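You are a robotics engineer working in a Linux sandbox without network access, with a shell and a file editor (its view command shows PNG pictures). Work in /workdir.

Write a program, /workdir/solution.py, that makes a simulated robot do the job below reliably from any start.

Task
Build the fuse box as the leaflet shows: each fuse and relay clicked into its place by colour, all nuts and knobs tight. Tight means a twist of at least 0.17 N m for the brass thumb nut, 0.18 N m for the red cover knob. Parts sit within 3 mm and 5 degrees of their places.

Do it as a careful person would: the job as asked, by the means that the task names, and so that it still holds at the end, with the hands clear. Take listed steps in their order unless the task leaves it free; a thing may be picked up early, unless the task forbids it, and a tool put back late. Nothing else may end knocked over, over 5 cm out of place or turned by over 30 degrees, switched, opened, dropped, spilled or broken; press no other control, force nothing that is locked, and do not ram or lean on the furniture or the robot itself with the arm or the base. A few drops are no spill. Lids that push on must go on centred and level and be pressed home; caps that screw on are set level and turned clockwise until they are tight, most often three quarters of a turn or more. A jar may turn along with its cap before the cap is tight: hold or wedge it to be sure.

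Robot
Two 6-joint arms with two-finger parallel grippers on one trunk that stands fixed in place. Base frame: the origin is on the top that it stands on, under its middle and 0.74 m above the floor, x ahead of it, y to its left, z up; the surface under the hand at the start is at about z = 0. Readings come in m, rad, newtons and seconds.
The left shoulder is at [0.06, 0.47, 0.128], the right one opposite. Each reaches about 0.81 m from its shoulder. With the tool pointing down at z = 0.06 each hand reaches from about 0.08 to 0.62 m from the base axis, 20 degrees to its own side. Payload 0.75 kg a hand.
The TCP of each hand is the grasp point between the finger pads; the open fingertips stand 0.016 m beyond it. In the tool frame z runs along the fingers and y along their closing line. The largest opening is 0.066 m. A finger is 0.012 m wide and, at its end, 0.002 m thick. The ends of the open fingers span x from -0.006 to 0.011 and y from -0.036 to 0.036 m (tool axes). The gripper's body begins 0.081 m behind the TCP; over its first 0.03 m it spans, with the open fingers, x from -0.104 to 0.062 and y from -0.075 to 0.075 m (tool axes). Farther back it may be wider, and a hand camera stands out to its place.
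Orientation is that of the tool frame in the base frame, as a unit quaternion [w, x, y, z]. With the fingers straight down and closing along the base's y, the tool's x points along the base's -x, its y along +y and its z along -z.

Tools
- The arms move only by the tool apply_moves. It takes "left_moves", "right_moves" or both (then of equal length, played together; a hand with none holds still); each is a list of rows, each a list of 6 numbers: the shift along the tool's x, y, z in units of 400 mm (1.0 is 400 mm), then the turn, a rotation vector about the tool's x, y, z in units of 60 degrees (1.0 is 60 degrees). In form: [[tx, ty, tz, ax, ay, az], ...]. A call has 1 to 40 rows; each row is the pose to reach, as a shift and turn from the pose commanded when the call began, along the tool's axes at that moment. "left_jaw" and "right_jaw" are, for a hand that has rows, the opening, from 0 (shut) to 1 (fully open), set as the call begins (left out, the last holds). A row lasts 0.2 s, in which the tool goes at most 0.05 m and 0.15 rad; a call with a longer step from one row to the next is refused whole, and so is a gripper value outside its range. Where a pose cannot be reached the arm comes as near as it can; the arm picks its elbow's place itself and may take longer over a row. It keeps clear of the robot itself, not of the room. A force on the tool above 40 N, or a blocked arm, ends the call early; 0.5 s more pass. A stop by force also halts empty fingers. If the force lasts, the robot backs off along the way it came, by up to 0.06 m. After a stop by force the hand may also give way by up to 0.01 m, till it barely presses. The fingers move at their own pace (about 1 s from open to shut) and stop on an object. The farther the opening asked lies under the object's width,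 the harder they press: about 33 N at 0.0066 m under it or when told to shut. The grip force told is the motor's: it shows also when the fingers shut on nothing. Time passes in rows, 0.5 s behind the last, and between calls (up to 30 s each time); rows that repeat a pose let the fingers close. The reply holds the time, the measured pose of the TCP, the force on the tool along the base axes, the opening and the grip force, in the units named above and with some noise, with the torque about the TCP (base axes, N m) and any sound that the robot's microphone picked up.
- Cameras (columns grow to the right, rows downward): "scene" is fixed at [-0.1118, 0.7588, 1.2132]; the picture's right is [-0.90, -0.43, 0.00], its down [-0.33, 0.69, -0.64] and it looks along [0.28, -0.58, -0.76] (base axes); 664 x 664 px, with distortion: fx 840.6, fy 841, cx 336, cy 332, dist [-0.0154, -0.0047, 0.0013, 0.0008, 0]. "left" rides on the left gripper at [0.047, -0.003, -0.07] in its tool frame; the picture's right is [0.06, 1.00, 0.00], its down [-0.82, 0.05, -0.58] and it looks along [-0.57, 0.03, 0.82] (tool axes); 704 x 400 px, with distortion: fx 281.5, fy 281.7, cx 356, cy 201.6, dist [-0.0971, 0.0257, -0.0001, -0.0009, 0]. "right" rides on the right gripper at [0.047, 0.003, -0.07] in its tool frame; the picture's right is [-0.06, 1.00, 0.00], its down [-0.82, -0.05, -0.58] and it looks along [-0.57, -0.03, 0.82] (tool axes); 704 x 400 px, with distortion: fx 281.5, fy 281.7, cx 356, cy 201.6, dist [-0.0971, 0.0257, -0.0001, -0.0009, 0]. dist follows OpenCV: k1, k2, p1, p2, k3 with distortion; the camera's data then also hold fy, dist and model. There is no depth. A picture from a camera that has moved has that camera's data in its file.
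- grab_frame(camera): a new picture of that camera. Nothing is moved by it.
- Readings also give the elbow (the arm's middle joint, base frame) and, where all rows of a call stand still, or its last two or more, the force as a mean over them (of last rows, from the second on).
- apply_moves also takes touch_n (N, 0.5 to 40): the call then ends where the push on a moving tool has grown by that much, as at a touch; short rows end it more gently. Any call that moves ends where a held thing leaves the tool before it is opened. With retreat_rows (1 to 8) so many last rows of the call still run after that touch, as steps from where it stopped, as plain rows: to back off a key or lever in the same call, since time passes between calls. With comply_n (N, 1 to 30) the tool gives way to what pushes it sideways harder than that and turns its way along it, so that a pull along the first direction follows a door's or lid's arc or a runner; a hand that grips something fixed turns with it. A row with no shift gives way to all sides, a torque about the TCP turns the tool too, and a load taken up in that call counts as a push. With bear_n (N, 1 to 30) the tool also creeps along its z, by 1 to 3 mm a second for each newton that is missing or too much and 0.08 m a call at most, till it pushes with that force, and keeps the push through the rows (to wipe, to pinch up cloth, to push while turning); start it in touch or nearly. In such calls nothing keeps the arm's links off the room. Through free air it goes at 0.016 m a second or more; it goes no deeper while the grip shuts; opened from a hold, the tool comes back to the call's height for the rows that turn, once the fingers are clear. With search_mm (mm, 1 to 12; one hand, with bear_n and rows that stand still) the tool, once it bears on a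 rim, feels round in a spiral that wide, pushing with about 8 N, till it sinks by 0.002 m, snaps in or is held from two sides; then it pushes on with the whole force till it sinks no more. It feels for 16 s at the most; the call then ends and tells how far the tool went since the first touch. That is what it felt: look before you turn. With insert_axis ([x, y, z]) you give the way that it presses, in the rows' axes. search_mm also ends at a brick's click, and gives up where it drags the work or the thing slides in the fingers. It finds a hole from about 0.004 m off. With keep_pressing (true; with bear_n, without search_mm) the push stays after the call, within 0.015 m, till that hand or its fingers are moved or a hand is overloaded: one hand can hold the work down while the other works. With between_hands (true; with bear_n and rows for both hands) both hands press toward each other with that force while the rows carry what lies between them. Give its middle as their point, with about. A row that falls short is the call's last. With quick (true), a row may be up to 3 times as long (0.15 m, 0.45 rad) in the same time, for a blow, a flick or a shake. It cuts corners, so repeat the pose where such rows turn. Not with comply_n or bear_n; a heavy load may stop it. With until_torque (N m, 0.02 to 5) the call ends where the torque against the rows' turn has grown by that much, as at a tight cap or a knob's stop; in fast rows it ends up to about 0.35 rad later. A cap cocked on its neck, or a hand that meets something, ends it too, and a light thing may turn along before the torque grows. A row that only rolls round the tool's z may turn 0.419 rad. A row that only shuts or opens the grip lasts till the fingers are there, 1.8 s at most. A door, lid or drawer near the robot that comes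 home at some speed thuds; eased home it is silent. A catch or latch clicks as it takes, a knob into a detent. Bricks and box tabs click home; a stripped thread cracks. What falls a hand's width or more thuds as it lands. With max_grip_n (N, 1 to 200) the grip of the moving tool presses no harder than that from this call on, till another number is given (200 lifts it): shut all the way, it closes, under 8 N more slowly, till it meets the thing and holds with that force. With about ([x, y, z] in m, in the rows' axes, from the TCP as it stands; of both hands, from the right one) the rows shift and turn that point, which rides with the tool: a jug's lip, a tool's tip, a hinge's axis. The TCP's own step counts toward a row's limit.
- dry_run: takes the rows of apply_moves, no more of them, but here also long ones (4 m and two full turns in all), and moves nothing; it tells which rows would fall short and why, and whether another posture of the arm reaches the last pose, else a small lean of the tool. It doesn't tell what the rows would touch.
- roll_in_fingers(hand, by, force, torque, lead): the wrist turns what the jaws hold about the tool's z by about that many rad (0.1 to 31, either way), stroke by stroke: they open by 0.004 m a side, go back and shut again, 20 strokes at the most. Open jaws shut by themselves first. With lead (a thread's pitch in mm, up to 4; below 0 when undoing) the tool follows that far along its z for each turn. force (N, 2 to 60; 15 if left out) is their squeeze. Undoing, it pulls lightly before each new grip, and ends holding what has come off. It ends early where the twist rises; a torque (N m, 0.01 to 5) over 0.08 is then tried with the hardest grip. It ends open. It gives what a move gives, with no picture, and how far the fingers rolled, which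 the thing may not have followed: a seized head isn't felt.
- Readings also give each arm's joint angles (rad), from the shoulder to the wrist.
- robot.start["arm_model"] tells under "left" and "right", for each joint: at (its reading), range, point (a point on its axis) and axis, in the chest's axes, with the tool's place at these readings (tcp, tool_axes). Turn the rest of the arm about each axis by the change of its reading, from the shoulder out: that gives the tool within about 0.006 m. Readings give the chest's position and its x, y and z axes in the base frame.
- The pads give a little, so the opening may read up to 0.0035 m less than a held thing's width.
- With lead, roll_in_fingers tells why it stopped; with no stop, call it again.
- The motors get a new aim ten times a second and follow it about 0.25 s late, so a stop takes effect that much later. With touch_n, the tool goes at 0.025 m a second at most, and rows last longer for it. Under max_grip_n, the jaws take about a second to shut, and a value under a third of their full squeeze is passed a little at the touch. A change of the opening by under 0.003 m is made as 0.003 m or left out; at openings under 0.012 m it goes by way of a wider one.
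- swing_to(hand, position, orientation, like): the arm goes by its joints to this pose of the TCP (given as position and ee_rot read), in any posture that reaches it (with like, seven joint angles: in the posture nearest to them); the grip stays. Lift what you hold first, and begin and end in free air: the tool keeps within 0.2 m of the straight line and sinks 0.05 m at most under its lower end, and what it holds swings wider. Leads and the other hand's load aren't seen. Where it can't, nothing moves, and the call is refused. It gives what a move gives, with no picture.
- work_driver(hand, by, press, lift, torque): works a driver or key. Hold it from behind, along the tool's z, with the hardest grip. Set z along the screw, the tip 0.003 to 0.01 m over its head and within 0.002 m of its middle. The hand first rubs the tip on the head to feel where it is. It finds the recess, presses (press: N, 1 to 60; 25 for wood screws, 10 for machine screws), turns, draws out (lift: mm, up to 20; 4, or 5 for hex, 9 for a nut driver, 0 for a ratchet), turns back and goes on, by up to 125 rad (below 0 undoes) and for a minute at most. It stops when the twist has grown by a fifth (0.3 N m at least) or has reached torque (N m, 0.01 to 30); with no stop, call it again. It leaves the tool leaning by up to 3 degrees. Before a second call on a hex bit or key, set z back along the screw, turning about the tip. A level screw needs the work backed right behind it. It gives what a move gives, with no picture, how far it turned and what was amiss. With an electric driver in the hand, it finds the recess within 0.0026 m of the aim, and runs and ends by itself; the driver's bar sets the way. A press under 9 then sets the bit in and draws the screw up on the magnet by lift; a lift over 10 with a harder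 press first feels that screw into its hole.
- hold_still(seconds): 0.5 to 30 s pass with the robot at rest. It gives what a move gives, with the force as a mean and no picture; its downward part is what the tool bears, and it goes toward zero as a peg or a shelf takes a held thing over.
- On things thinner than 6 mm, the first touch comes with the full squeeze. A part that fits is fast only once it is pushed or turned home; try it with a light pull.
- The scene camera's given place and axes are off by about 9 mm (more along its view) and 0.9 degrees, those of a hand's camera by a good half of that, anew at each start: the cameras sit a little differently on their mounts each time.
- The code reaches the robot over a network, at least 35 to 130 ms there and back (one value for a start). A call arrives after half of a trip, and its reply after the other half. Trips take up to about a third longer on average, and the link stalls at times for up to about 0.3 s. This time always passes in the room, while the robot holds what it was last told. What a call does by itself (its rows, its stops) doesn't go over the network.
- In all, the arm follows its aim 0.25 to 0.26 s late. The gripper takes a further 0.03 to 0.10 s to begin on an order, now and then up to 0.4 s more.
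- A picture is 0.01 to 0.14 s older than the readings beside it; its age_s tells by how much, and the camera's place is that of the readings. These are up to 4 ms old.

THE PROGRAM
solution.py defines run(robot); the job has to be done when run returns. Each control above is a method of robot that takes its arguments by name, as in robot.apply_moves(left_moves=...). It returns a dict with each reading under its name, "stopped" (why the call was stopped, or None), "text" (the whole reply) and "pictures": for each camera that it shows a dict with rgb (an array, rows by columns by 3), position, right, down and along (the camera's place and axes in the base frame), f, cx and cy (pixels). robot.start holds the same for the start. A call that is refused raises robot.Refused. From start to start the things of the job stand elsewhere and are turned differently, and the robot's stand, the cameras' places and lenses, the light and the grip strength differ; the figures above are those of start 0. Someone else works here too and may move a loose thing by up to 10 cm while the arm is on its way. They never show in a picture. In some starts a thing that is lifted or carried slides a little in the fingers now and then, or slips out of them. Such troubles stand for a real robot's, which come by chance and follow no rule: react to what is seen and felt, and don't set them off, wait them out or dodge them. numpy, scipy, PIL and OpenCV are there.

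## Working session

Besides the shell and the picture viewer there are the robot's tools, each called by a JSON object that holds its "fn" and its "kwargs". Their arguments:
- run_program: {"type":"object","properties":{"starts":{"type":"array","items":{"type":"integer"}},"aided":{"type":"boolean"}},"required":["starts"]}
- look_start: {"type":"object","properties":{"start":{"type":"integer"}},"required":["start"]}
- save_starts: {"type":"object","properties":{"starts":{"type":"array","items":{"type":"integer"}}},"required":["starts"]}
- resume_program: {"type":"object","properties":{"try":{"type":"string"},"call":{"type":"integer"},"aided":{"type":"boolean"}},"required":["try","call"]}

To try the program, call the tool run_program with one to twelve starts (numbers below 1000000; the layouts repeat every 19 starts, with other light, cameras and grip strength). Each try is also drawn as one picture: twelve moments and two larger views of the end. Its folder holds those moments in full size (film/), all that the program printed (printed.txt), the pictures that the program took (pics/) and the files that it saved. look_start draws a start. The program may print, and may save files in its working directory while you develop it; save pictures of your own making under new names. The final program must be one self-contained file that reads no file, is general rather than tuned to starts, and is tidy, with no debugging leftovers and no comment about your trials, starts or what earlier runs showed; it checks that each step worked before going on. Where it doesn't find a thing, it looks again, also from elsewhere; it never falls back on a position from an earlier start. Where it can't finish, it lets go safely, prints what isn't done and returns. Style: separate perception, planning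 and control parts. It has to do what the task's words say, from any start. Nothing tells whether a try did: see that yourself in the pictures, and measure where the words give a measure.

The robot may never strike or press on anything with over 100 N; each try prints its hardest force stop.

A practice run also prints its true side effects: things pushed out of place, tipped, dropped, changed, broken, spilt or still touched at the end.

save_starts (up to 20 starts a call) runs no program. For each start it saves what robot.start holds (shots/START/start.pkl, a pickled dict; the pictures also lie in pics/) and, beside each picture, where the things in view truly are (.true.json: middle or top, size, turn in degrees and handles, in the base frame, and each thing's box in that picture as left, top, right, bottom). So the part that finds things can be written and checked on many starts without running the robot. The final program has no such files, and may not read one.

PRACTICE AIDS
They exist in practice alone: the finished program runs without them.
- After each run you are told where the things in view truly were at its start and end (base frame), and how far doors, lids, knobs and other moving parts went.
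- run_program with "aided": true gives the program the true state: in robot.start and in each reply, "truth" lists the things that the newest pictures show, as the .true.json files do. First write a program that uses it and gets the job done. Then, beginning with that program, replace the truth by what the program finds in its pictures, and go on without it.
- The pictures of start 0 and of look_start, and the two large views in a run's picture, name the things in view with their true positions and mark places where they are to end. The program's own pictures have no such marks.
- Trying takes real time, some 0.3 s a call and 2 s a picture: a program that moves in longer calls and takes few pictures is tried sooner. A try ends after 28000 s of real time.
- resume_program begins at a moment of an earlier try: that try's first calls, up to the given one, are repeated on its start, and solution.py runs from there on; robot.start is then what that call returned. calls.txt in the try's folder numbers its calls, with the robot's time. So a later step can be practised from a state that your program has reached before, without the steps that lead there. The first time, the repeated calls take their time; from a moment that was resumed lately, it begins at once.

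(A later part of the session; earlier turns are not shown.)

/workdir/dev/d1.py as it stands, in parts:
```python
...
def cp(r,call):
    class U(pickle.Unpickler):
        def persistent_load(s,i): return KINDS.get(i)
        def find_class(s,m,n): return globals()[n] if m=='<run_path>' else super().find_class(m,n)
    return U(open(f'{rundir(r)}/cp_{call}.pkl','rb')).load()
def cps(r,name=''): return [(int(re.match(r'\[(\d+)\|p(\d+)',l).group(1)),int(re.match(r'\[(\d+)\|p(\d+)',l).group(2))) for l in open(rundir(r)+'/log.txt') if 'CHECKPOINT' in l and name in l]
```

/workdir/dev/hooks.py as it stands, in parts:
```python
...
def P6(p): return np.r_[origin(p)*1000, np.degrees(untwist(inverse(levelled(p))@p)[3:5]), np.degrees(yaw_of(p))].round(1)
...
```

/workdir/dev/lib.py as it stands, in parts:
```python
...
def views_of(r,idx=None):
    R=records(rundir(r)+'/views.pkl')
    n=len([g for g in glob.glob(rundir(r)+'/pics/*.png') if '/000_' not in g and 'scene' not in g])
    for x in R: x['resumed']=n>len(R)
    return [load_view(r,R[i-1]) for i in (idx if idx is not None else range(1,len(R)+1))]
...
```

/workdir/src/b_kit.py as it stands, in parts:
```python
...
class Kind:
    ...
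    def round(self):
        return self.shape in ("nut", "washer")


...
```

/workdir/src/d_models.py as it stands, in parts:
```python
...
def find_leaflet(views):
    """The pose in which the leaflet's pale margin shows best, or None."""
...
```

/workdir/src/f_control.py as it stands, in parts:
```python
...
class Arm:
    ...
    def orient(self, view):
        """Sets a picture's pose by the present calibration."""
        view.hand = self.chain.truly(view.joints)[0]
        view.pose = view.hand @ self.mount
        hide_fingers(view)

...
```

```bash
cd /workdir; cat src/b_kit.py src/h_survey.py
```

```text
# ======================================================================================
# The kit, the leaflet and the gripper
# ======================================================================================


def mm(*lengths):
    return np.array(lengths) * MM


@dataclass(eq=False)
class Kind:
    """A sort of part. Its frame lies in the middle of its body's underside; y is the gripped way."""
    name: str
    shape: str
    size: np.ndarray  # of the body
    grip_depth: float  # of the fingertips under the top
    hue: tuple = None  # and how far it strays, in degrees; None for white and grey
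    bore: float = 0.0
    pitch: float = 0.0  # of the thread
    thread: float = 0.0  # the height over the seat at which the thread takes
    bevel: float = 0.0
    span: float = 0.0  # from the middle to each of two holes
    hub: float = 0.0  # the width of a nut's narrower foot
    base: float = 0.0  # the height of a black plate under the coloured body
    blades: tuple = ()  # x, y and width of each

    @property
    def height(self):
        return self.size[2]

    @property
    def middle(self):
        return self.height / 2 * Z

    @property
    def round(self):
        return self.shape in ("nut", "washer")


FUSES = {colour: Kind(colour + " fuse", "block", mm(9, 29, 22), 11 * MM, hue, bevel=0.55 * MM,
                      blades=mm((0, -8, 8), (0, 8, 8)))
         for colour, hue in (("red", (0, 11)), ("orange", (26, 11)),
                             ("yellow", (53, 12)), ("green", (136, 25)))}
RELAYS = {colour: Kind(colour + " relay", "block", mm(22, 28, 26), 13 * MM, hue, bevel=1.25 * MM,
                       base=2.7 * MM, blades=mm(*product((-6, 6), (-6.7, 6.7), [6.5])))
          for colour, hue in (("blue", (222, 8)), ("grey", None), ("white", None))}
MAIN_FUSE = Kind("main fuse", "strap", mm(24, 19, 16), 12 * MM, (277, 22), 9.2 * MM,
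                 bevel=1.4 * MM, span=25.4 * MM)
WASHER = Kind("washer", "washer", mm(19, 19, 2.4), 2.4 * MM, None, 9 * MM)
NUT = Kind("brass nut", "nut", mm(22, 22, 14), 6 * MM, (48, 13), 8.3 * MM,
           pitch=1.25 * MM, thread=7.4 * MM, hub=16 * MM)
KNOB = Kind("red knob", "nut", mm(25, 25, 14), 9 * MM, (0, 13), 6.3 * MM,
            pitch=1.0 * MM, thread=6 * MM, hub=14 * MM)
COVER = Kind("cover", "cover", mm(60, 14, 53), 11 * MM, None, 8 * MM,  # sized as its handle
             bevel=1.1 * MM, span=110 * MM)

BLADES = 11 * MM  # stand out under a fuse or relay
HUB = 4 * MM  # the height of the foot of a nut or knob
STRAP_SIZE, STRAP_FOOT = mm(70, 17, 1.6), 5 * MM  # the main fuse's copper strap
LID_SIZE, HANDLE_SIZE, GASKET_SIZE = mm(248, 116, 35), mm(60, 14, 18), mm(245.5, 113.3, 2)

# The box's frame lies on the table under its middle: x towards the studs, y towards the cable.
BOX_SIZE = mm(248, 116, 30)
BOX_TOP = BOX_SIZE[2]
FUSE_SOCKETS = [mm(-77 + 15 * index, -24.4) for index in range(8)]
RELAY_SOCKETS = [mm(-72.5 + 32 * index, 25.6) for index in range(4)]
FUSE_MARK, RELAY_MARK = mm(11.22, 31.25), mm(24.25, 30.25)
STUDS, STUD_SIZE = [mm(71, -25.4), mm(71, 25.4)], mm(8, 8, 55)
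POSTS, POST_SIZE, PILLAR_SIZE = [mm(-110, 0), mm(110, 0)], mm(6, 6, 79), mm(10, 10, 62)

# The rack and the tray lie with their x to the robot's right.
RACK_SIZE = mm(250, 139.5, 16)
FUSE_SLOTS = [mm(-98 + 28 * index, -35, 16) for index in range(8)]
RELAY_SLOTS = [mm(-87 + 58 * index, 35, 16) for index in range(4)]
TRAY_SIZE = mm(259.5, 84, 6)
PEGS = [mm(45, -22, 15), mm(45, 22, 15)]  # their shoulders carry the washers
PEG_SIZE = mm(12, 12, 20)

FIXTURES = {
    "box": [Solid(shift(), BOX_SIZE), Solid(shift(*mm(-20, 92)), mm(46, 68, 34)),
            *(Solid(shift(*stud), STUD_SIZE, True) for stud in STUDS),
            *(Solid(shift(*post), size, True) for post in POSTS for size in (POST_SIZE, PILLAR_SIZE))],
    "rack": [Solid(shift(), RACK_SIZE)],
    "tray": [Solid(shift(), TRAY_SIZE), *(Solid(shift(*peg[:2]), PEG_SIZE, True) for peg in PEGS)]}
POLE = Solid(shift(), mm(60, 60, 900), True)
TRUNK = [POLE, Solid(shift(), mm(110, 110, 80), True)]
PEDESTALS = [Solid(shift(*mm(60, side * 470)), size, True)
             for side in (-1, 1) for size in (mm(230, 230, 20), mm(130, 130, 90))]
FOOT_ZONE = 133 * MM  # the robot keeps each hand so far from the middle of its pedestal

# The leaflet's frame lies in the middle of its lower edge, with x away from the reader.
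LEAFLET_FACE, LEAFLET_WIDTH = turn(Y, 28 * DEG), 355 * MM
LEAFLET = Solid(LEAFLET_FACE @ shift(0.1), np.array([0.2, LEAFLET_WIDTH + 0.03, 0.33]))
FAR_SIDE = Solid(shift(0.45, -0.2) @ LEAFLET.pose, mm(200, 600, 330))  # shunned till the leaflet is seen

# A finger's outline in the tool's frame; y counts from its pad.
FINGER_BACK = mm([17.45, 21.45, -29], [8.43, 1.97, 16])
FINGER_END = mm([8.14, -0.09, 16], [-1.28, -0.14, 16])
FINGER_FRONT = mm([-1.28, -0.14, 16], [-23.68, 6.13, -45])
FINGERTIP = mm(3, 0, 16)
PINCH = mm(3, 0, 12)  # about which a loosely held part turns
ROLL_TIP = mm(0.7, 0, 16)  # nuts are held there, next to the axis that the wrist rolls about
WIDEST = 66 * MM


def solids_of(kind, pose):
    if kind is COVER:
        return [Solid(pose, LID_SIZE), Solid(pose @ shift(z=LID_SIZE[2]), HANDLE_SIZE)]
    solids = [Solid(pose, kind.size, kind.round)]
    if kind is MAIN_FUSE:
        solids.append(Solid(pose @ shift(z=STRAP_FOOT), STRAP_SIZE))
    if kind.shape == "block":
        solids.append(Solid(pose @ shift(z=-BLADES), np.r_[kind.size[:2] - 7 * MM, BLADES]))
    return solids


def points_of(kind, pose):
    return np.vstack([solid.points() for solid in solids_of(kind, pose)])


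def gripper_points(opening):
    """Points on the gripper's outside, in the tool's frame."""
    fingers = [(x, side * (opening / MM / 2 + y), 16 - rise)
               for rise in (0, 6, 14, 24, 36, 50, 70) for side in (-1, 1)
               for x in np.linspace(-5 - 0.3 * rise, 10 + 0.17 * rise, 3 + rise // 14)
               for y in (0, 2 + 0.43 * rise)]
    rail = product((-35, 0, 35), np.linspace(-75, 75, 8), [-81])
    housing = [(x, y, z) for x, z in ((-60, -95), (-82, -95), (-104, -95), (-122, -125))
               for y in (-25, 0, 25)]
    camera = product((38, 50, 64), (-15, 0, 15), [-60])
    return mm(*fingers, *rail, *housing, *camera)


@dataclass(eq=False)
class Step:
    """One part's way into the box, in the box's frame."""
    kind: Kind
    number: int
    seat: np.ndarray
    entry: float  # the height over the seat at which the part meets its slots, stud or post
    facings: tuple  # the hand's possible headings in degrees, best first

    def __str__(self):
        return f"part {self.number} ({self.kind.name})"


def leaflet():
    """The steps in the leaflet's order; relays and fuses go along the box's x."""
    relays = [RELAYS[colour] for colour in ("grey", "blue", "blue", "white")]
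    fuses = [FUSES[colour] for colour in
             ("red", "yellow", "green", "orange", "yellow", "red", "orange", "green")]
    rows = [(MAIN_FUSE, np.mean(STUDS, 0), 32.6, 17.4, (90, -90)),
            *((WASHER, stud, 39.2, 15.8, (90, -90)) for stud in STUDS),
            *((NUT, stud, 41.6, 13.4, (180, 90)) for stud in STUDS),
            *((kind, socket, 24.5, 11, (180,))
              for kind, socket in zip(relays + fuses, RELAY_SOCKETS + FUSE_SOCKETS)),
            (COVER, (0, 0), 30, 17, (0, 180)),
            (KNOB, POSTS[0], 65, 14, (0, 45, 80)),
            (KNOB, POSTS[1], 65, 14, (180, 135, 100))]
    return [Step(kind, number, np.r_[place, height * MM], entry * MM, facings)
            for number, (kind, place, height, entry, facings) in enumerate(rows, 1)]


STEPS = leaflet()


# ======================================================================================
# The job: looking round
# ======================================================================================

FULL_TURN = np.arange(0, 360, 3) * DEG
HALF_TURN = FULL_TURN[:60]
LANDMARKS = {"box": box_model, "rack": rack_model, "tray": tray_model, "cover": model_of(COVER)}


def find_landmark(view, name, scales=(1.0,)):
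    """The best fit of a large thing anywhere below the camera."""
    middle, span = carry(view.hand, -0.04 * X) * [1, 1, 0], 0.24
    if name == "box":
        guesses = propose_box(view, middle, span, FULL_TURN, scales)
    elif name == "cover":
        guesses = propose_cover(view, middle, span, HALF_TURN, scales)
    else:
        size = RACK_SIZE if name == "rack" else TRAY_SIZE
        guesses = [guess @ turn(Z, angle) for angle in (0, np.pi)
                   for guess in propose_plate(view, size, middle, span, HALF_TURN, scales)]
    return best_fit([view], LANDMARKS[name], guesses, spread_of(3, 6, 2.5, 2))


def find_fallen_cover(views, middle):
    """The best fit of the cover, which may lie askew on other things."""
    guesses = [guess @ turn(Y, tip * DEG) for view in views for tip in (-12, 0, 12)
               for guess in propose_cover(view, middle, 0.2, HALF_TURN, (1, 1.07, 1.14, 1.21))]
    rough = best_fit(views, LANDMARKS["cover"], guesses, spread_of(6, 8, 8, 3))
    return fit_model(views, LANDMARKS["cover"], rough.pose, spread_of(3, 4, 4, 2))


def is_sure(fit):
    return fit.share > 0.7 and fit.matched > 85


class Lookout:
    """Finds the things of the job with the hands' cameras and keeps the arms calibrated."""

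    def __init__(self, bench, hands):
        self.bench, self.hands = bench, hands
        self.sightings, self.places, self.overviews = [], {}, []

    def find_camera(self, arm):
        views, home = [], self.hands.home(arm)
        for index in range(9):
            aside = shift(-0.015 * index, -0.04 * index * home[1, 3], -0.04)
            self.hands.travel(arm, aside @ home, WIDEST / (1 + index % 2))
            views.append(arm.look())
            mount = find_mount(views, arm.mount) if len(views) > 2 else None
            if mount is not None:
                note(arm.side, 'mount', untwist(inverse(arm.mount) @ mount) * 1000, origin(mount) * 1000)  #DEV
                arm.mount = mount
                return
        raise Setback(f"the {arm.side} camera does not show its fingers")

    def view_of(self, arm, point, heading, distance, lean=0.0):
        hand, solids = viewpoint(arm, point, heading, distance, lean), self.bench.solids(self.hands.part)
        while clearance(carry(hand, gripper_points(WIDEST)), solids) < 6 * MM:
            hand = shift(z=10 * MM) @ hand
        with suppress(OutOfReach):
            self.hands.travel(arm, hand)
        return arm.look()

    def record(self, arm, view, name, fit):
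        pose = alike(fit.pose, yaw_of(self.bench.box)) if name in ("cover", "tray") else fit.pose
        doubt = spread_of(0.5, 3, 0.6, 0.3) if name == "tray" else spread_of(0.2, 0.2, 0.06, 0.06)
        self.sightings.append(Sighting(arm.chain, view.joints, name, inverse(view.hand) @ pose,
                                       fit.covariance + np.diag(doubt ** 2)))
        before, self.places = self.places, calibrate(self.sightings)
        for part in self.bench.parts:
            under = "cover" if part.kind is COVER else "rack"
            part.pose = self.places[under] @ inverse(before[under]) @ part.pose
        self.bench.fixtures.update({name: self.places[name] for name in FIXTURES if name in self.places})
        note('sight', arm.side, name, P6(fit.pose), round(fit.matched), round(fit.share, 2), 'chi', calibrate.last.std().round(2))  #DEV

    def seek(self, arm, name, distances):
        """Looks over the arm's half of the table until the thing is seen."""
        side = np.sign(arm.chain.shoulder[1])
        for x, y in product((0.27, 0.37, 0.17), distances):
            view = self.view_of(arm, np.array([x, side * y, 0]), -side * np.pi / 2, 0.29, 0.35)
            fit = find_landmark(view, name, (0.92, 0.96, 1, 1.04, 1.08))
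            if is_sure(fit):
                return self.record(arm, view, name, fit)
            note('not seen', name, P6(fit.pose), round(fit.matched), round(fit.share, 2))  #DEV
        raise Setback(f"the {name} was not found")

    def circle_round(self, arm, name, stances):
        """Views a large thing from several sides, which also calibrates the arm."""
        views, side = [], np.sign(arm.chain.shoulder[1])
        for heading, lean, distance in stances:
            view = self.view_of(arm, origin(self.places[name]), -side * heading * DEG, distance, lean * DEG)
            fit = fit_model([view], LANDMARKS[name], self.places[name], spread_of(4, 4, 1.5, 1.5))
            if not is_sure(fit):
                fit = find_landmark(view, name, (0.92, 0.96, 1, 1.04, 1.08))
            if is_sure(fit):
                self.record(arm, view, name, fit)
            else: note('missed', name, P6(fit.pose), round(fit.matched), round(fit.share, 2))  #DEV
            views.append(view)
        for view in views:
            arm.orient(view)
        self.overviews += views
        return views

    def survey_right(self):
        arm = self.hands.right
        self.find_camera(arm)
        self.seek(arm, "box", (0.13, 0.25, 0.02))
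        self.circle_round(arm, "box", ((170, 10, 0.24), (90, 0, 0.22), (20, 25, 0.24), (-40, 0, 0.24)))
        self.seek(arm, "rack", (0.42, 0.3, 0.55))
        views = self.circle_round(arm, "rack", ((0, 20, 0.26), (-60, 10, 0.22), (90, 0, 0.2)))
        rack = self.bench.fixtures["rack"]
        for slots, family in ((FUSE_SLOTS, FUSES), (RELAY_SLOTS, RELAYS)):
            kinds = [step.kind for step in STEPS if step.kind in family.values()]
            poses = [rack @ frame(slot) for slot in slots]
            self.bench.parts += map(Part, sort_by_colour(views, poses, kinds), poses)
        note([p.kind.name for p in self.bench.parts])  #DEV

    def survey_left(self):
        arm = self.hands.left
        self.find_camera(arm)
        self.circle_round(arm, "box", ((90, 10, 0.27), (130, 0, 0.23), (50, 0, 0.23)))
        self.seek(arm, "cover", (0.2, 0.32, 0.08))
        self.circle_round(arm, "cover", ((170, 15, 0.25), (-50, 0, 0.25)))
        self.bench.parts.append(Part(COVER, self.places["cover"]))
        self.seek(arm, "tray", (0.2, 0.32, 0.08))
        views = self.circle_round(arm, "tray", ((-60, 0, 0.23), (0, 20, 0.25), (150, 10, 0.22), (90, 20, 0.21)))
        for kind, count in ((MAIN_FUSE, 1), (KNOB, 2), (NUT, 2), (WASHER, 2)):
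            for pose in self.discover(views, kind, origin(self.bench.fixtures["tray"]))[:count]:
                self.bench.parts.append(Part(kind, pose))
                note(kind.name, P6(pose))  #DEV

    def survey(self):
        self.survey_right()
        self.survey_left()
        leaflet, self.overviews = find_leaflet(self.overviews), []
        if leaflet is not None:
            note('leaflet', P6(leaflet))  #DEV
            self.hands.left.shunned = self.hands.right.shunned = TRUNK + [LEAFLET.moved(leaflet)]

    def discover(self, views, kind, middle, astray=None, least=25):
        """Poses of the parts of a kind near a point, other than those that are known; best first."""
        bench = self.bench
        solids = [solid for solid in bench.solids(astray) if solid.size is not PEG_SIZE]
        solids += self.hands.right.shunned
        known = [solid for part in bench.parts if part is not astray and part.kind is not COVER
                 for solid in solids_of(part.kind, bench.pose_of(part))]

        def is_possible(point):
            return (np.hypot(*(point - middle)[:2]) < 0.16 and point[2] < 0.095
                    and clearance([point], known) > MM and clearance([point], solids) > -7 * MM)

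        def merit(fit):
            return fit.score * fit.share * plausibility(kind, fit.pose, solids)

        fits = [fit for guesses in propose_parts(views, kind, middle, bench.floor_at, is_possible)
                for fit in fits_any_way_up(views, kind, guesses)]
        fits += [fit_at_rest(views, kind, fit.pose, bench.floor_at(carry(fit.pose, kind.middle))) for fit in fits]
        if kind is WASHER:
            fits += [fit_model(views, model_of(kind), guess, spread_of(2, 0.6, 2, 6))
                     for guess in washers_at_pegs(bench.fixtures["tray"]) if is_possible(origin(guess))]
        found = []
        for fit in sorted(fits, key=merit, reverse=True):
            if (merit(fit) > least and is_possible(carry(fit.pose, kind.middle))
                    and has_its_colour(views, kind, fit.pose)):
                is_flipped = kind is WASHER and fit.pose[2, 2] < 0
                pose = fit.pose @ shift(z=kind.height) @ turn(X, np.pi) if is_flipped else fit.pose
                found.append(levelled(pose) if is_upright(pose, 7 * DEG) else pose)
                known.append(Solid(fit.pose @ shift(z=-3 * MM), kind.size + 6 * MM * Z, kind.round))
                note('   discovered', kind.name, carry(fit.pose, kind.middle) * 1000, fit.pose[2, :3], round(fit.matched), round(fit.share, 2), round(merit(fit)))  #DEV
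        self.fits = [(merit(fit), fit) for fit in sorted(fits, key=merit, reverse=True)][:30]  #DEV
        return found

    def nearest_arm(self, point):
        return min(self.hands.arms, key=lambda arm: np.linalg.norm(point - arm.chain.shoulder))

    def look_over(self, arm, spot):
        """Looks at the table round a spot, in case the cover has been moved there."""
        heading = heading_of(arm.pose)
        for cover in self.bench.loose(COVER):
            if apart(cover.pose, frame(spot)) > 0.35:
                return
            view = self.view_of(arm, carry(level(*spot[:2], 0, heading), 0.04 * X), heading, 0.25, 10 * DEG)
            fit = find_landmark(view, "cover")
            note('  look over', P6(fit.pose), round(fit.matched), round(fit.share, 2))  #DEV
            if fit.share > 0.7 and fit.matched > 55 and apart(fit.pose, cover.pose) > 10 * MM:
                cover.pose = self.places["cover"] = levelled(fit.pose, 0)

    def views_round(self, spot, swivels, distance, lean):
        arm = self.nearest_arm(spot)
        return [self.view_of(arm, spot, arm.chain.bearing(spot) + swivel * DEG, distance, lean)
                for swivel in swivels]

    def candidates(self, part, middle):
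        """Poses of a missing part near a point, as they show from close by."""
        if part.kind is COVER:
            fit = find_fallen_cover(self.views_round(middle, (-50, 50), 0.275, 12 * DEG), middle)
            note('   cover?', P6(fit.pose), round(fit.matched), round(fit.share, 2))  #DEV
            yield from [fit.pose] * is_sure(fit)
            return
        views = self.views_round(middle, (-100, 0, 100), 0.22, 10 * DEG)
        for pose in self.discover(views, part.kind, middle, part, least=4)[:2]:
            spot = carry(pose, part.kind.middle)
            yield from self.discover(self.views_round(spot, (110, 0, -110), 0.16, 0), part.kind, spot, part)

    def search(self, part):
        """Looks for a part round where it was last."""
        for offset in np.vstack([np.zeros(3), 0.1 * spokes(5), 0.21 * spokes(8)]):
            middle = np.clip(origin(part.pose) + offset, [0.1, -0.62, 0], [0.42, 0.6, 0])
            with suppress(Setback):
                for pose in self.candidates(part, middle):
                    part.pose, part.astray, part.passed = pose, False, False
                    return
        raise Setback(f"the {part.kind.name} was not found")

    def locate(self, arm, part, grip):
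        """Takes a close look at a loose part from near a grip, and updates its pose."""
        kind, heading = part.kind, heading_of(grip)
        stances, spread = [(heading, 0)], spread_of(2, 0.4 if kind.shape in ("block", "washer") else 1.2, 0.3, 2)
        upright = is_upright(part.pose, 6 * DEG)
        if not upright:
            stances, spread = [(heading + 60 * DEG, 0), (heading, 0.7 * lean_of(grip))], spread_of(2, 2, 3, 3)
        views = [self.view_of(arm, carry(part.pose, kind.height * Z), way, 0.19 if kind is COVER else 0.135,
                              lean + 10 * DEG) for way, lean in stances]
        guesses = [frame(offset) @ part.pose for offset in (np.zeros(3), *4 * MM * spokes(5))]
        fit = best_fit(views, model_of(kind, upright), guesses, spread)
        note('locate', kind.name, P6(fit.pose), gap(part.pose, fit.pose)[:3] * 1000, round(fit.matched), round(fit.share, 2))  #DEV
        if fit.share < (0.35 if kind.base else 0.5) or fit.matched < 20:
            part.astray = True
            raise Setback(f"the {kind.name} is not where it was")
        part.pose = fit.pose

    def see_hold(self, view):
        """Updates how the held part sits in the fingers."""
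        if self.hands.part.kind is COVER:
            view.hide_glare()
        fit = fit_held(view, self.hands.part.kind, self.hands.hold)
        note('  hold', P6(inverse(view.hand @ self.hands.hold) @ fit.pose), round(fit.matched), round(fit.share, 2))  #DEV
        if fit.share < 0.35:
            self.hands.part.astray = True
            raise Setback("it does not show in the fingers")
        self.hands.hold = inverse(view.hand) @ fit.pose

    def assembly(self, view):
        mounted = [(part.kind, part.seat) for part in self.bench.parts if part.seat is not None]
        held = [(self.hands.part.kind, inverse(self.bench.box) @ view.hand @ self.hands.hold)] if self.hands.part else []
        if any(kind is COVER for kind, _ in mounted + held):
            view.hide_glare()
        return assembly_model(mounted, held)

    def see_box(self, view):
        """Updates the box's pose from a close picture."""
        fit = fit_model([view], self.assembly(view), levelled(self.bench.box, 0), spread_of(1.8, 0.5, 0.45, 0.6))
        note('  box', P6(fit.pose), P6(inverse(self.bench.box) @ fit.pose)[[0, 1, 5]], round(fit.matched), round(fit.share, 2))  #DEV
        if fit.share > 0.5 and fit.matched > 20:
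            self.bench.fixtures["box"] = fit.pose
            return True
        return False

    def see_pillar(self, view):
        """Shifts the box's pose so that it is most exact at the post under the hand."""
        fit = fit_model([view], pillar_model, self.bench.box, spread_of(1.2, 0.01, 0.001, 0.001))
        note('  pillar', P6(inverse(self.bench.box) @ fit.pose)[:2], round(fit.share, 2))  #DEV
        if fit.share > 0.75:
            self.bench.fixtures["box"] = between(self.bench.box, fit.pose, 0.75)

    def find_box(self, arm):
        """Looks for the box from farther off."""
        for swivel in (0, 50, -50):
            middle = origin(self.bench.box)
            view = self.view_of(arm, middle, arm.chain.bearing(middle) + swivel * DEG, 0.29, 15 * DEG)
            guesses = [self.bench.box, *propose_box(view, middle, 0.15, FULL_TURN, [1.0])]
            fit = best_fit([view], self.assembly(view), guesses, spread_of(4, 1, 0.4, 2))
            note('  find box', P6(fit.pose), round(fit.matched), round(fit.share, 2))  #DEV
            if fit.share > 0.45 and fit.score > 45:
                self.bench.fixtures["box"] = fit.pose
                return
        raise Setback("the box was not found")

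    def see_on_box(self, arm, kind, seats):
        """Near which of these poses in the box's frame a part shows best; None if it does not."""
        best, view = Fit(None), arm.look()
        for swivel in (60, -120, None):
            if not self.see_box(view):
                self.find_box(arm)
            fits = [fit_model([view], model_of(kind), self.bench.box @ seat, spread_of(0.6, 1, 1, 1)) for seat in seats]
            fit = max(fits, key=lambda fit: fit.share + 0.12 * (fit is fits[0]))
            note('  seated?', kind.name, P6(inverse(self.bench.box @ seats[0]) @ fit.pose), round(fit.matched), [round(f.share, 2) for f in fits])  #DEV
            if fit.share > max(best.share, 0.5):
                best = replace(fit, pose=inverse(self.bench.box) @ fit.pose)
            if best.share > 0.68 or swivel is None:
                return best.pose
            view = self.view_of(arm, origin(self.bench.box @ seats[0]), heading_of(arm.pose) + swivel * DEG,
                                0.16 + kind.span)
```

```bash
cd /workdir; grep -n "def find_leaflet" -A40 src/d_models.py; cat dev/d1.py; cat dev/lib.py | head -80
```

```text
240:def find_leaflet(views):
241-    """The pose in which the leaflet's pale margin shows best, or None."""
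242-    def margin(grown):
243-        return carry(LEAFLET_FACE, np.array(
244-            [(0, y * LEAFLET_WIDTH, -grown) for y in np.linspace(-0.48, 0.48, 9)]
245-            + [(0, side * (LEAFLET_WIDTH / 2 + grown), z) for z in mm(20, 50, 80, 110) for side in (-1, 1)]))
246-
247-    images = [cv2.blur(greyness(view.rgb) * ramp(brightness(view.rgb), 60, 140), (3, 3)) for view in views]
248-    places = np.array(list(product(np.arange(0.36, 0.62, 0.008), np.arange(-0.4, 0.2, 0.008), [0])))
249-    choices = [(10, None)]
250-    for yaw in np.arange(-26, 27, 2) * DEG:
251-        scores = 0
252-        for view, image in zip(views, images):
253-            inner, outer = (view.project(shift(), places[:, None] + carry(turn(Z, yaw), margin(grown)))
254-                            for grown in mm(-7, 7))
255-            scores += ((sample(image, inner) - sample(image, outer)) * view.shows(inner) * view.shows(outer)).sum(1)
256-        choices.append((scores.max(), level(*places[scores.argmax()], yaw)))
257-    note('leaflet', max(score for score, _ in choices))  #DEV
258-    return max(choices, key=lambda choice: choice[0])[1]
259-
260-
261-def sort_by_colour(views, poses, kinds):
262-    """Which of the kinds of block stands at each of the poses."""
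263-    top = np.array(list(product((-0.25, 0.25), (-0.4, -0.25, 0.25, 0.4), [1]))) * kinds[0].size
264-    colours = np.array([np.median(np.vstack([view.colours(pose, top) for view in views]), 0)
265-                        for pose in poses])
266-    lightness = brightness(colours) / brightness(colours).max()
267-
268-    def mismatch(kind):
269-        if kind.hue is None:
270-            return abs(chroma(colours)) + abs(lightness - (1 if kind is RELAYS["white"] else 0.8))
271-        return abs(chroma(colours) - 0.5 * np.exp(1j * kind.hue[0] * DEG))
272-
273-    costs = np.nan_to_num([mismatch(kind) for kind in kinds]).T ** 2
274-    return [kinds[index] for index in linear_sum_assignment(costs)[1]]
275-
276-
277-def likeness_of(view, kind):
278-    """How much each pixel looks like a kind of part, from 0 to 1. Washers show by their rims."""
279-    if kind is WASHER:
280-        shade = np.log(view.rgb + 20)
exec(open('/workdir/dev/lib.py').read())
import io,re,types,os
note=lambda *a:None
KINDS={k.name:k for k in [*FUSES.values(), *RELAYS.values(), MAIN_FUSE, WASHER, NUT, KNOB, COVER]}
def cp(r,call):
    class U(pickle.Unpickler):
        def persistent_load(s,i): return KINDS.get(i)
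        def find_class(s,m,n): return globals()[n] if m=='<run_path>' else super().find_class(m,n)
    return U(open(f'{rundir(r)}/cp_{call}.pkl','rb')).load()
def cps(r,name=''): return [(int(re.match(r'\[(\d+)\|p(\d+)',l).group(1)),int(re.match(r'\[(\d+)\|p(\d+)',l).group(2))) for l in open(rundir(r)+'/log.txt') if 'CHECKPOINT' in l and name in l]
import glob,pickle,json,sys,time
for _f in sorted(glob.glob('/workdir/src/*.py')): exec(compile(open(_f).read(),_f,'exec'))
np.set_printoptions(precision=2,suppress=True,linewidth=170)
def qpose(l,h):
    q=l[h+'_ee_rot']; return frame(l[h+'_position'],Rotation.from_quat([q[1],q[2],q[3],q[0]]).as_matrix())
def start_of(s): return pickle.load(open(f'/workdir/shots/{s}/start.pkl','rb'))
def truth(s): return json.load(open(f'/workdir/shots/{s%19}/pics/000_scene.true.json'))['things']
def P6(p): return np.r_[origin(p)*1000,np.degrees(untwist(inverse(levelled(p))@p)[3:5]),np.degrees(yaw_of(p))]
def draw(view,items,scale=2,crop=None):
    im=(255*(view.rgb[:,:,::-1]/255)**0.7*(0.6+0.4*view.clear[...,None])).astype(np.uint8)
    im=cv2.resize(im,None,fx=scale,fy=scale,interpolation=cv2.INTER_CUBIC); allp=[]
    for k,(model,pose) in enumerate(items):
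        for e in model(origin(inverse(pose)@view.pose)):
            for p in view.project(pose,e.points):
                p=(p+0.5)*scale-0.5; allp.append(p); cv2.circle(im,(int(p[0]*4),int(p[1]*4)),4,[(0,255,0),(255,0,255),(0,255,255)][k%3],-1,cv2.LINE_AA,2)
    if crop:
        c=np.mean(allp,0); im=cv2.getRectSubPix(im,crop,(float(np.clip(c[0],0,im.shape[1])),float(np.clip(c[1],0,im.shape[0]))))
    return im[::-1,::-1].copy()
def sheet(ims,cols,name='/workdir/tmp/a.png'):
    ims=list(ims)
    while len(ims)%cols: ims.append(np.zeros_like(ims[0]))
    cv2.imwrite(name,np.vstack([np.hstack(ims[k:k+cols]) for k in range(0,len(ims),cols)]))
def records(f):
    out=[]
    with open(f,'rb') as h:
        while True:
            try: out.append(pickle.load(h))
            except EOFError: return out
def rundir(r):
    return r if '/' in r else sorted(glob.glob(f'/workdir/runs/*{r}'))[-1]
def load_view(r,rec):
    f=sorted(g for g in glob.glob(rundir(r)+'/pics/*.png') if '/000_' not in g and 'scene' not in g)
    f=sorted(f,key=lambda g:int(g.split('/')[-1].split('_')[0]))[rec['index']-1+(1 if rec.get('resumed') else 0)]
    p=json.load(open(f[:-4]+'.json')); p['rgb']=cv2.imread(f)[:,:,::-1]
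    v=View(p); v.raw=p['rgb']; v.__dict__.update(rec); hide_fingers(v); return v
def views_of(r,idx=None):
    R=records(rundir(r)+'/views.pkl')
    n=len([g for g in glob.glob(rundir(r)+'/pics/*.png') if '/000_' not in g and 'scene' not in g])
    for x in R: x['resumed']=n>len(R)
    return [load_view(r,R[i-1]) for i in (idx if idx is not None else range(1,len(R)+1))]
def cal_views(r,idx):
    Ld,Rd,Lm,Rm,B=pickle.load(open(rundir(r)+'/cal.pkl','rb')); vs=views_of(r,idx)
    for v in vs:
        ch=Chain.__new__(Chain); ch.__dict__=Ld if v.side=='left' else Rd
        v.hand=ch.truly(v.joints)[0]; v.pose=v.hand@(Lm if v.side=='left' else Rm); hide_fingers(v)
    return vs,B
def ortho(v,pose,w,h,cell,grid=0.01):
    xs=np.arange(-w/2,w/2,cell); ys=np.arange(h/2,-h/2,-cell)
    P=np.stack(np.meshgrid(xs,ys,[0.]),-1)[:,:,0]
    im=cv2.remap(np.ascontiguousarray(v.raw[:,:,::-1]),v.project(pose,P).astype(np.float32),None,cv2.INTER_CUBIC)
    im=(255*(im/255.)**0.75).astype(np.uint8)
    for gx in np.arange(-50,50)*grid:
        for gy in np.arange(-50,50)*grid:
            cv2.circle(im,(int(round((gx+w/2)/cell)),int(round((h/2-gy)/cell))),3 if abs(gx)+abs(gy)<1e-9 else 1,(0,255,0),-1)
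    return im
def scatter(sets,title='',size=(340,280),lim=None):
    im=np.full((size[1],size[0],3),255,np.uint8); A=np.vstack([np.c_[x,y] for x,y in sets]); lo,hi=(A.min(0),A.max(0)) if lim is None else map(np.array,lim)
    f=lambda x,y:(int(15+(x-lo[0])/(hi[0]-lo[0]+1e-9)*(size[0]-30)),int(size[1]-15-(y-lo[1])/(hi[1]-lo[1]+1e-9)*(size[1]-45)))
    cv2.line(im,f(lo[0],0),f(hi[0],0),(180,)*3); cv2.line(im,f(0,lo[1]),f(0,hi[1]),(180,)*3); cv2.rectangle(im,f(*lo),f(*hi),(0,0,0))
    for k,(x,y) in enumerate(sets):
        for a,b in zip(x,y): cv2.circle(im,f(a,b),2,[(255,0,0),(0,0,255),(0,160,0),(0,0,0)][k%4],-1)
    cv2.putText(im,f'{title} x{lo[0]:.1f}..{hi[0]:.1f} y{lo[1]:.1f}..{hi[1]:.1f}',(3,15),0,.42,(0,0,0)); return im

def drawfit(v,m,pose,scale=3,crop=(340,280),label=''):
    P=Profiles([v],m,pose,2); o,s=P.peaks(); px=np.vstack([v.project(pose,e.points) for e in m(origin(inverse(pose)@v.pose)) if len(e.points)])[P.shown]
    im=cv2.resize(np.ascontiguousarray(v.raw[:,:,::-1]),None,fx=scale,fy=scale,interpolation=cv2.INTER_CUBIC); px=(px+.5)*scale-.5
    for p,a,b,n in zip(px,o,s,P.noises): cv2.circle(im,(int(p[0]*4),int(p[1]*4)),6,(255,0,255) if b<.5 else (0,255,0) if abs(a)<.5+.6*n else (255,255,0),-1,cv2.LINE_AA,2)
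    c=(px.min(0)+px.max(0))/2; im=cv2.getRectSubPix(im,crop,(float(c[0]),float(c[1])))[::-1,::-1].copy(); cv2.putText(im,label,(3,14),0,.5,(0,255,255)); return im
```

```bash
cd /workdir; cat src/i_job.py
```

```text
# ======================================================================================
# The job: building the box
# ======================================================================================

ATTEMPTS = 8
HANDLINGS = 6  # of a loose part in one attempt
PROBES = 11  # places tried for a hole, before aiming anew
PRESSES = 23, 29, 33, 36  # N
SNUG, TIGHT = 0.12, 0.19  # N m


class Fitter:
    """Fetches, mounts and fastens the parts."""

    def __init__(self, robot):
        self.troubles = Setback, robot.Refused
        self.bench = Bench()
        self.hands = Hands(robot, self.bench)
        self.lookout = Lookout(self.bench, self.hands)
        self.way = None  # for the part at hand, once the arm that mounts it goes for it

    def complete(self, step):
        part = self.bench.loose(step.kind)[0]
        for _ in range(ATTEMPTS):
            try:
                return self.perform(step, part)
            except self.troubles as trouble:
                print(f"{step}: {trouble}")
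                note('SETBACK', step, trouble); checkpoint(self, 'setback')  #DEV
                with suppress(*self.troubles):
                    self.recover()
        raise Setback(f"gave up on {step}")

    def recover(self):
        self.hands.notice_loss()
        arm = self.hands.working
        if not self.hands.part and arm.opening < 0.5 * WIDEST:
            arm.open_to(arm.opening + 6 * MM)
        self.hands.withdraw()
        self.lookout.find_box(arm if self.hands.part else self.hands.right)

    def perform(self, step, part):
        self.hands.notice_loss()
        if self.hands.part and (part.astray or not self.way):
            self.lay_aside()
        if part.seat is None and not self.hands.part:
            self.fetch(step, part)
        if part.seat is None:
            self.mount(step)
        if step.kind.shape == "nut":
            self.screw(step, part)
        self.hands.withdraw()
        if not part.fast:
            self.check(step, part)
        if not part.fast and step.kind.shape == "block":
            self.press_home(part)

    def check(self, step, part):
        """Makes sure that a part shows where it was put."""
        within = {"block": 8 * MM, "nut": 6 * MM}.get(part.kind.shape, 3 * MM)
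        seats = [part.seat, *(self.way.seat @ pose for pose in hang_ups(step))]
        seen = self.lookout.see_on_box(self.way.arm, part.kind, seats)
        if seen is None or steps_for(part.seat, seen, within, 5 * DEG) > 1:
            part.pose, part.astray = self.bench.box @ (part.seat if seen is None else seen), seen is None
            part.seat = None
            raise Setback("it does not show in its place")

    def fetch(self, step, part):
        """Gets a part into the hand that will mount it, by way of the table if need be."""
        self.way = None
        for _ in range(HANDLINGS):
            if part.astray:
                self.lookout.search(part)
            try:
                self.advance(step, part)
            except OutOfReach as trouble:
                note('CORNERED', trouble)  #DEV
                if self.hands.part:
                    raise
                self.hands.draw_out(part)
                self.hands.withdraw()
            if self.hands.part:
                return
        raise Setback("it does not come to lie well")

    def advance(self, step, part):
        """Handles a loose part once: to right it, to pass it to the other arm, or to mount it."""
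        hands = self.hands
        if not stands(part):
            self.take_fallen(part)
            arm = hands.working
            if arm is not hands.right or not turns_in_fingers(part.kind, slant_of(hands.hold), arm.opening):
                return self.lay_aside()
            hands.straighten()
            way = best_way([arm], step, Part(part.kind, hands.held_pose), self.bench.box)
        else:
            way = best_way(hands.arms, step, part, self.bench.box)
            if not way.direct:
                self.take(part, *easiest_take(hands.arms, part))
                part.passed = True
                return self.lay_aside()
            note('STEP', step, way.arm.side, np.degrees(way.lean), np.degrees(yaw_of(way.seat)))  #DEV
            heading = yaw_of(self.bench.box @ way.seat)
            if part.kind.round:
                bearing = way.arm.chain.bearing(origin(part.pose))
                heading = bearing + np.clip(wrapped(heading - bearing), -1, 1)
            self.take(part, way.arm, heading, way.lean)
        self.way = way

    def take(self, part, arm, heading, lean):
        grip, _ = roomiest_grip(arm, part, heading, lean, self.bench.solids(part))
        self.lookout.locate(arm, part, grip)
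        self.hands.grasp(arm, part, *roomiest_grip(arm, part, heading_of(grip), lean, self.bench.solids(part)))

    def take_fallen(self, part):
        arm, grip, _ = righting_grip(self.hands.arms, part, self.bench.solids(part))
        self.lookout.locate(arm, part, grip)
        _, grip, opening = righting_grip([arm], part, self.bench.solids(part))
        note('RIGHTING', part.pose[2, :3], arm.side, round(heading_of(grip) / DEG), round(lean_of(grip) / DEG), opening)  #DEV
        self.hands.grasp(arm, part, grip, opening)

    def lay_aside(self):
        """Lays the cover back where it was found, and anything else on a free spot."""
        hands, part = self.hands, self.hands.part
        if part.kind is COVER:
            return hands.set_down(hands.hand_for(alike(self.lookout.places["cover"], yaw_of(hands.held_pose))))
        place = partial(resting_place, hands.working, hands.arms, part.kind, hands.hold)
        self.lookout.look_over(hands.working, origin(place(self.bench.solids(part))))
        hands.set_down(place(self.bench.solids(part)))
        part.astray |= part.kind.shape == "block" or abs(slant_of(hands.hold)) > 40 * DEG

    def over_seat(self, height, offset=(0, 0, 0)):
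        """The hand's pose that holds the part so high over its seat."""
        return self.hands.hand_for(self.bench.box @ self.way.seat @ shift(*offset[:2], height))

    def from_seat(self):
        """The held part's pose in the frame of its seat."""
        return inverse(self.bench.box @ self.way.seat) @ self.hands.held_pose

    def height(self):
        return self.from_seat()[2, 3]

    def see_both(self, view):
        """Sees the held part and the box in one picture; tells whether it is over its place."""
        self.lookout.see_hold(view)
        return self.lookout.see_box(view) and apart(self.from_seat(), shift()) < 4 * MM

    def take_aim(self, step):
        arm, kind = self.way.arm, step.kind
        hover = 1.2 * kind.size[0] if kind.round else 47 * MM if kind is COVER else 12 * MM
        for attempt in range(4):
            self.hands.travel(arm, self.over_seat(step.entry + hover))
            view = arm.look()
            if self.see_both(view):
                if kind is KNOB:
                    self.lookout.see_pillar(view)
                return
            if attempt == 1:
                self.lookout.find_box(arm)
        raise Setback("its place does not show")

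    def mount(self, step):
        self.take_aim(step)
        if step.kind.shape == "nut" and tilt_of(self.hands.hold) > 7 * DEG:
            self.lay_aside()
            raise Setback("it has tipped in the fingers")
        if not self.finds_hole(step):
            if step.kind.shape != "block":
                self.lay_aside()
            raise Setback("it does not go in")
        note('   in', P6(self.from_seat()), self.way.arm.reply[self.way.arm.side + '_contact_force'])  #DEV
        arm, part, seat = self.way.arm, self.hands.part, self.way.seat
        if step.kind.shape == "block":
            part.fast = self.press(self.over_seat(0))
        elif step.kind.shape == "nut":
            seat = seat @ shift(z=step.kind.thread)
        else:
            arm.move(self.over_seat(MM), speed=0.03)
            note('   down', P6(self.from_seat()), self.way.arm.reply[self.way.arm.side + '_contact_force'])  #DEV
        self.hands.let_go(seat)

    def finds_hole(self, step):
        """Sets the part down at its place and round about, till it goes in."""
        arm, kind, misses = self.way.arm, step.kind, []
        for _ in range(PROBES):
            offset, point = next_probe(misses), carry(self.hands.hold, LID_SIZE[2] * Z * (kind is COVER))
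            arm.dip(self.over_seat(step.entry, offset), point, 3 * MM, 0.4 * MM, above=3 * MM + 0.03 * kind.span)
            note('    dipped', P6(self.from_seat()), arm.reply[arm.side + '_contact_force'])  #DEV
            misses.append((offset + origin(self.from_seat())) / 2)
            if self.enters(step, offset, point):
                return True
            note('   miss', P6(self.from_seat()), arm.reply[arm.side + '_contact_force'])  #DEV
            if self.height() > step.entry + 3 * MM:
                break
        return False

    def enters(self, step, offset, point):
        """Lowers the part a little more; tells whether it sank rather than stood on a rim."""
        arm, kind = self.way.arm, step.kind
        if kind.shape == "block":
            arm.move(self.over_seat(min(self.height(), step.entry) - 1.5 * MM, offset), push=8)
            return self.height() < step.entry - 3 * MM
        sunk = arm.sink(point, carry(arm.pose, point)[2] + step.entry - self.height() - 3.5 * MM - 0.02 * kind.span)
        if sunk and not self.see_both(arm.look()):
            raise Setback("it is off its place")
        if kind.shape == "nut":
            note('    sunk', sunk, P6(self.from_seat()))  #DEV
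            arm.move(self.over_seat(self.height() - 2 * MM * sunk, offset), push=4)
            arm.roll(min(1.0, stroke_range(arm)[1]), 1.0, until_torque=SNUG)
            return self.height() < step.entry - 3 * MM
        top = self.height() + kind.span * abs(self.from_seat()[2, 0])
        if sunk and top < step.entry - 2 * MM:
            return True
        if not kind.span:
            self.hands.correct_depth(np.clip(0.5 * (step.entry - top), -MM, MM))
        return False

    def press(self, home):
        """Pushes down harder and harder, till something clicks or the hand is at this pose."""
        arm, clicks = self.way.arm, self.way.arm.clicks
        for force in PRESSES:
            with suppress(Setback):
                arm.move(shift(z=arm.pose[2, 3] - home[2, 3] - MM) @ home, push=force)
            note('    press', force, arm.reply[arm.side + '_contact_force'], gap(home, arm.pose)[:3] * 1000)  #DEV
            if arm.clicks > clicks or arm.pose[2, 3] < home[2, 3] + MM:
                break
        arm.nudge(np.zeros(6))
        return arm.clicks > clicks

    def press_home(self, part):
        """Presses on a plugged part's top with the shut fingers."""
        arm = self.way.arm
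        seat = self.bench.pose_of(part)
        touch = shift(z=part.kind.grip_depth) @ grip_on(part.kind, seat, yaw_of(seat), self.way.lean)
        self.hands.travel(arm, shift(z=20 * MM) @ touch, opening=8 * MM)
        arm.dip(shift(z=10 * MM) @ touch, FINGERTIP, 6 * MM, within=0.6 * MM)
        part.fast = self.press(touch)
        proud = arm.pose[2, 3] - touch[2, 3]
        self.hands.withdraw()
        if not part.fast and proud > 1.5 * MM:
            raise Setback("it does not click in")

    def regrip(self, step, part, tip):
        """Opens, winds the wrist back and takes the nut again; gives the room for a stroke."""
        arm, kind = self.way.arm, part.kind
        arm.open_to(kind.size[1] + 7 * MM)
        nut = self.bench.pose_of(part)
        if steps_for(arm.pose, grip_on(kind, nut, heading_of(arm.pose)), 8 * MM, 8 * DEG) > 1:
            self.hands.travel(arm, shift(z=15 * MM) @ grip_on(kind, nut, yaw_of(nut)), kind.size[1] + 7 * MM)
        arm.roll(stroke_range(arm)[0], 2.0)
        view = arm.look()
        self.lookout.see_box(view)
        fit = fit_model([view], model_of(kind), self.bench.pose_of(part), spread_of(1, 0.3, 0.3, 1))
        note('  nut', P6(inverse(self.bench.pose_of(part)) @ fit.pose), round(fit.share, 2))  #DEV
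        if fit.share < 0.4:
            self.hands.withdraw()
            self.check(step, part)
            self.hands.travel(arm, grip_on(kind, self.bench.pose_of(part), heading_of(view.hand)), kind.size[1] + 7 * MM)
        nut = levelled(fit.pose) if fit.share > 0.55 else self.bench.pose_of(part)
        arm.settle(grip_on(kind, nut, heading_of(arm.pose)) @ frame(ROLL_TIP - tip), tip, within=0.6 * MM)
        arm.shut()
        if not arm.holds(kind):
            raise Setback("the fingers missed it")
        return stroke_range(arm)[1]

    def screw(self, step, part):
        """Runs a nut or knob down, stroke by stroke, till it resists the twist that is asked."""
        arm, room, torque = self.way.arm, 0.0, TIGHT + 0.02
        while part.seat[2, 3] > step.seat[2] - 4 * MM:
            if room < 0.8:
                room = self.regrip(step, part, ROLL_TIP)
            turned, snug = arm.roll(room, 1.0, until_torque=SNUG)
            room -= turned
            part.seat = part.seat @ shift(z=-step.kind.pitch * max(turned, 0.5) / (2 * np.pi))
            note('  stroke', round(turned, 2), 'z', round(part.seat[2, 3] * 1000, 1), 'tips', carry(inverse(self.bench.pose_of(part)), carry(arm.pose, ROLL_TIP)) * 1000, arm.reply[arm.side + '_moment'], arm.opening)  #DEV
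            if not arm.holds(step.kind):
                raise Setback("it has left the fingers")
            if snug:
                self.regrip(step, part, FINGERTIP)
                turned, tight = arm.roll(0.7, 0.2, until_torque=torque)
                note('  tighten', round(turned, 3), tight, arm.opening)  #DEV
                room, torque = 0.0, max(torque - 0.01, TIGHT)
                if tight and part.seat[2, 3] > step.seat[2] + 2.5 * MM:
                    raise Setback("it jams before it is down")
                if tight:
                    part.seat, part.fast = self.way.seat, True
                    return arm.open_to(step.kind.size[1] + 7 * MM)
        raise Setback("it does not get tight")

    def leave(self):
        """Lays down what is held and takes the hands away."""
        with suppress(*self.troubles):
            self.hands.notice_loss()
            if self.hands.part:
                self.lay_aside()
        with suppress(*self.troubles):
            self.hands.park()


def run(robot):
    fitter, left_to_do = Fitter(robot), list(STEPS)
    try:
        fitter.hands.begin()
        fitter.lookout.survey()
        while left_to_do:
            fitter.complete(left_to_do[0])
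            left_to_do.pop(0)
    except fitter.troubles as trouble:
        print(f"Stopped: {trouble}")
    fitter.leave()
    print("Not done: " + ", ".join(map(str, left_to_do)) if left_to_do else "The fuse box is built.")
```

```bash
cd /workdir/dev; cat > k8.py <<'E'
from d1 import *
import d1
out=[]
for r in sorted(glob.glob('/workdir/runs/022_*'))[:8]:
    c,p=cps(r)[0]; F=cp(r,c); vs=views_of(r,[5,6,7,8,10,11,12,16,17,18,p-3,p-2,p-1,p])
    for v in vs: (F.hands.left if v.side=='left' else F.hands.right).orient(v)
    row=[]
    for w in (.36,.39,.42,.44,.46,.48,.5,.53):
        d1.LEAFLET_WIDTH=w; got=[]; d1.note=lambda *a:got.append(a[1])
        L=d1.find_leaflet(vs); row.append((round(got[0]),P6(L).round()[[0,1,5]].tolist()))
    print(r[-3:],[s for s,_ in row],max(row),flush=True)
E
OMP_NUM_THREADS=1 timeout 550 python3 k8.py
```

```text
100 [18, 18, 19, 17, 17, 17, 16, 16] (19, [528.0, -200.0, 0.0])
102 [36, 36, 34, 32, 31, 30, 28, 28] (36, [464.0, -144.0, 6.0])
103 [37, 35, 32, 31, 31, 31, 29, 28] (37, [496.0, -232.0, 10.0])
104 [35, 31, 32, 29, 28, 30, 30, 27] (35, [456.0, -200.0, 14.0])
105 [34, 28, 31, 28, 31, 29, 26, 26] (34, [488.0, -40.0, -4.0])
107 [38, 38, 40, 36, 34, 31, 31, 32] (40, [440.0, -264.0, -14.0])
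115 [18, 20, 21, 17, 17, 16, 15, 15] (21, [520.0, -208.0, 0.0])
116 [29, 26, 25, 24, 24, 27, 22, 21] (29, [424.0, -224.0, -8.0])
```

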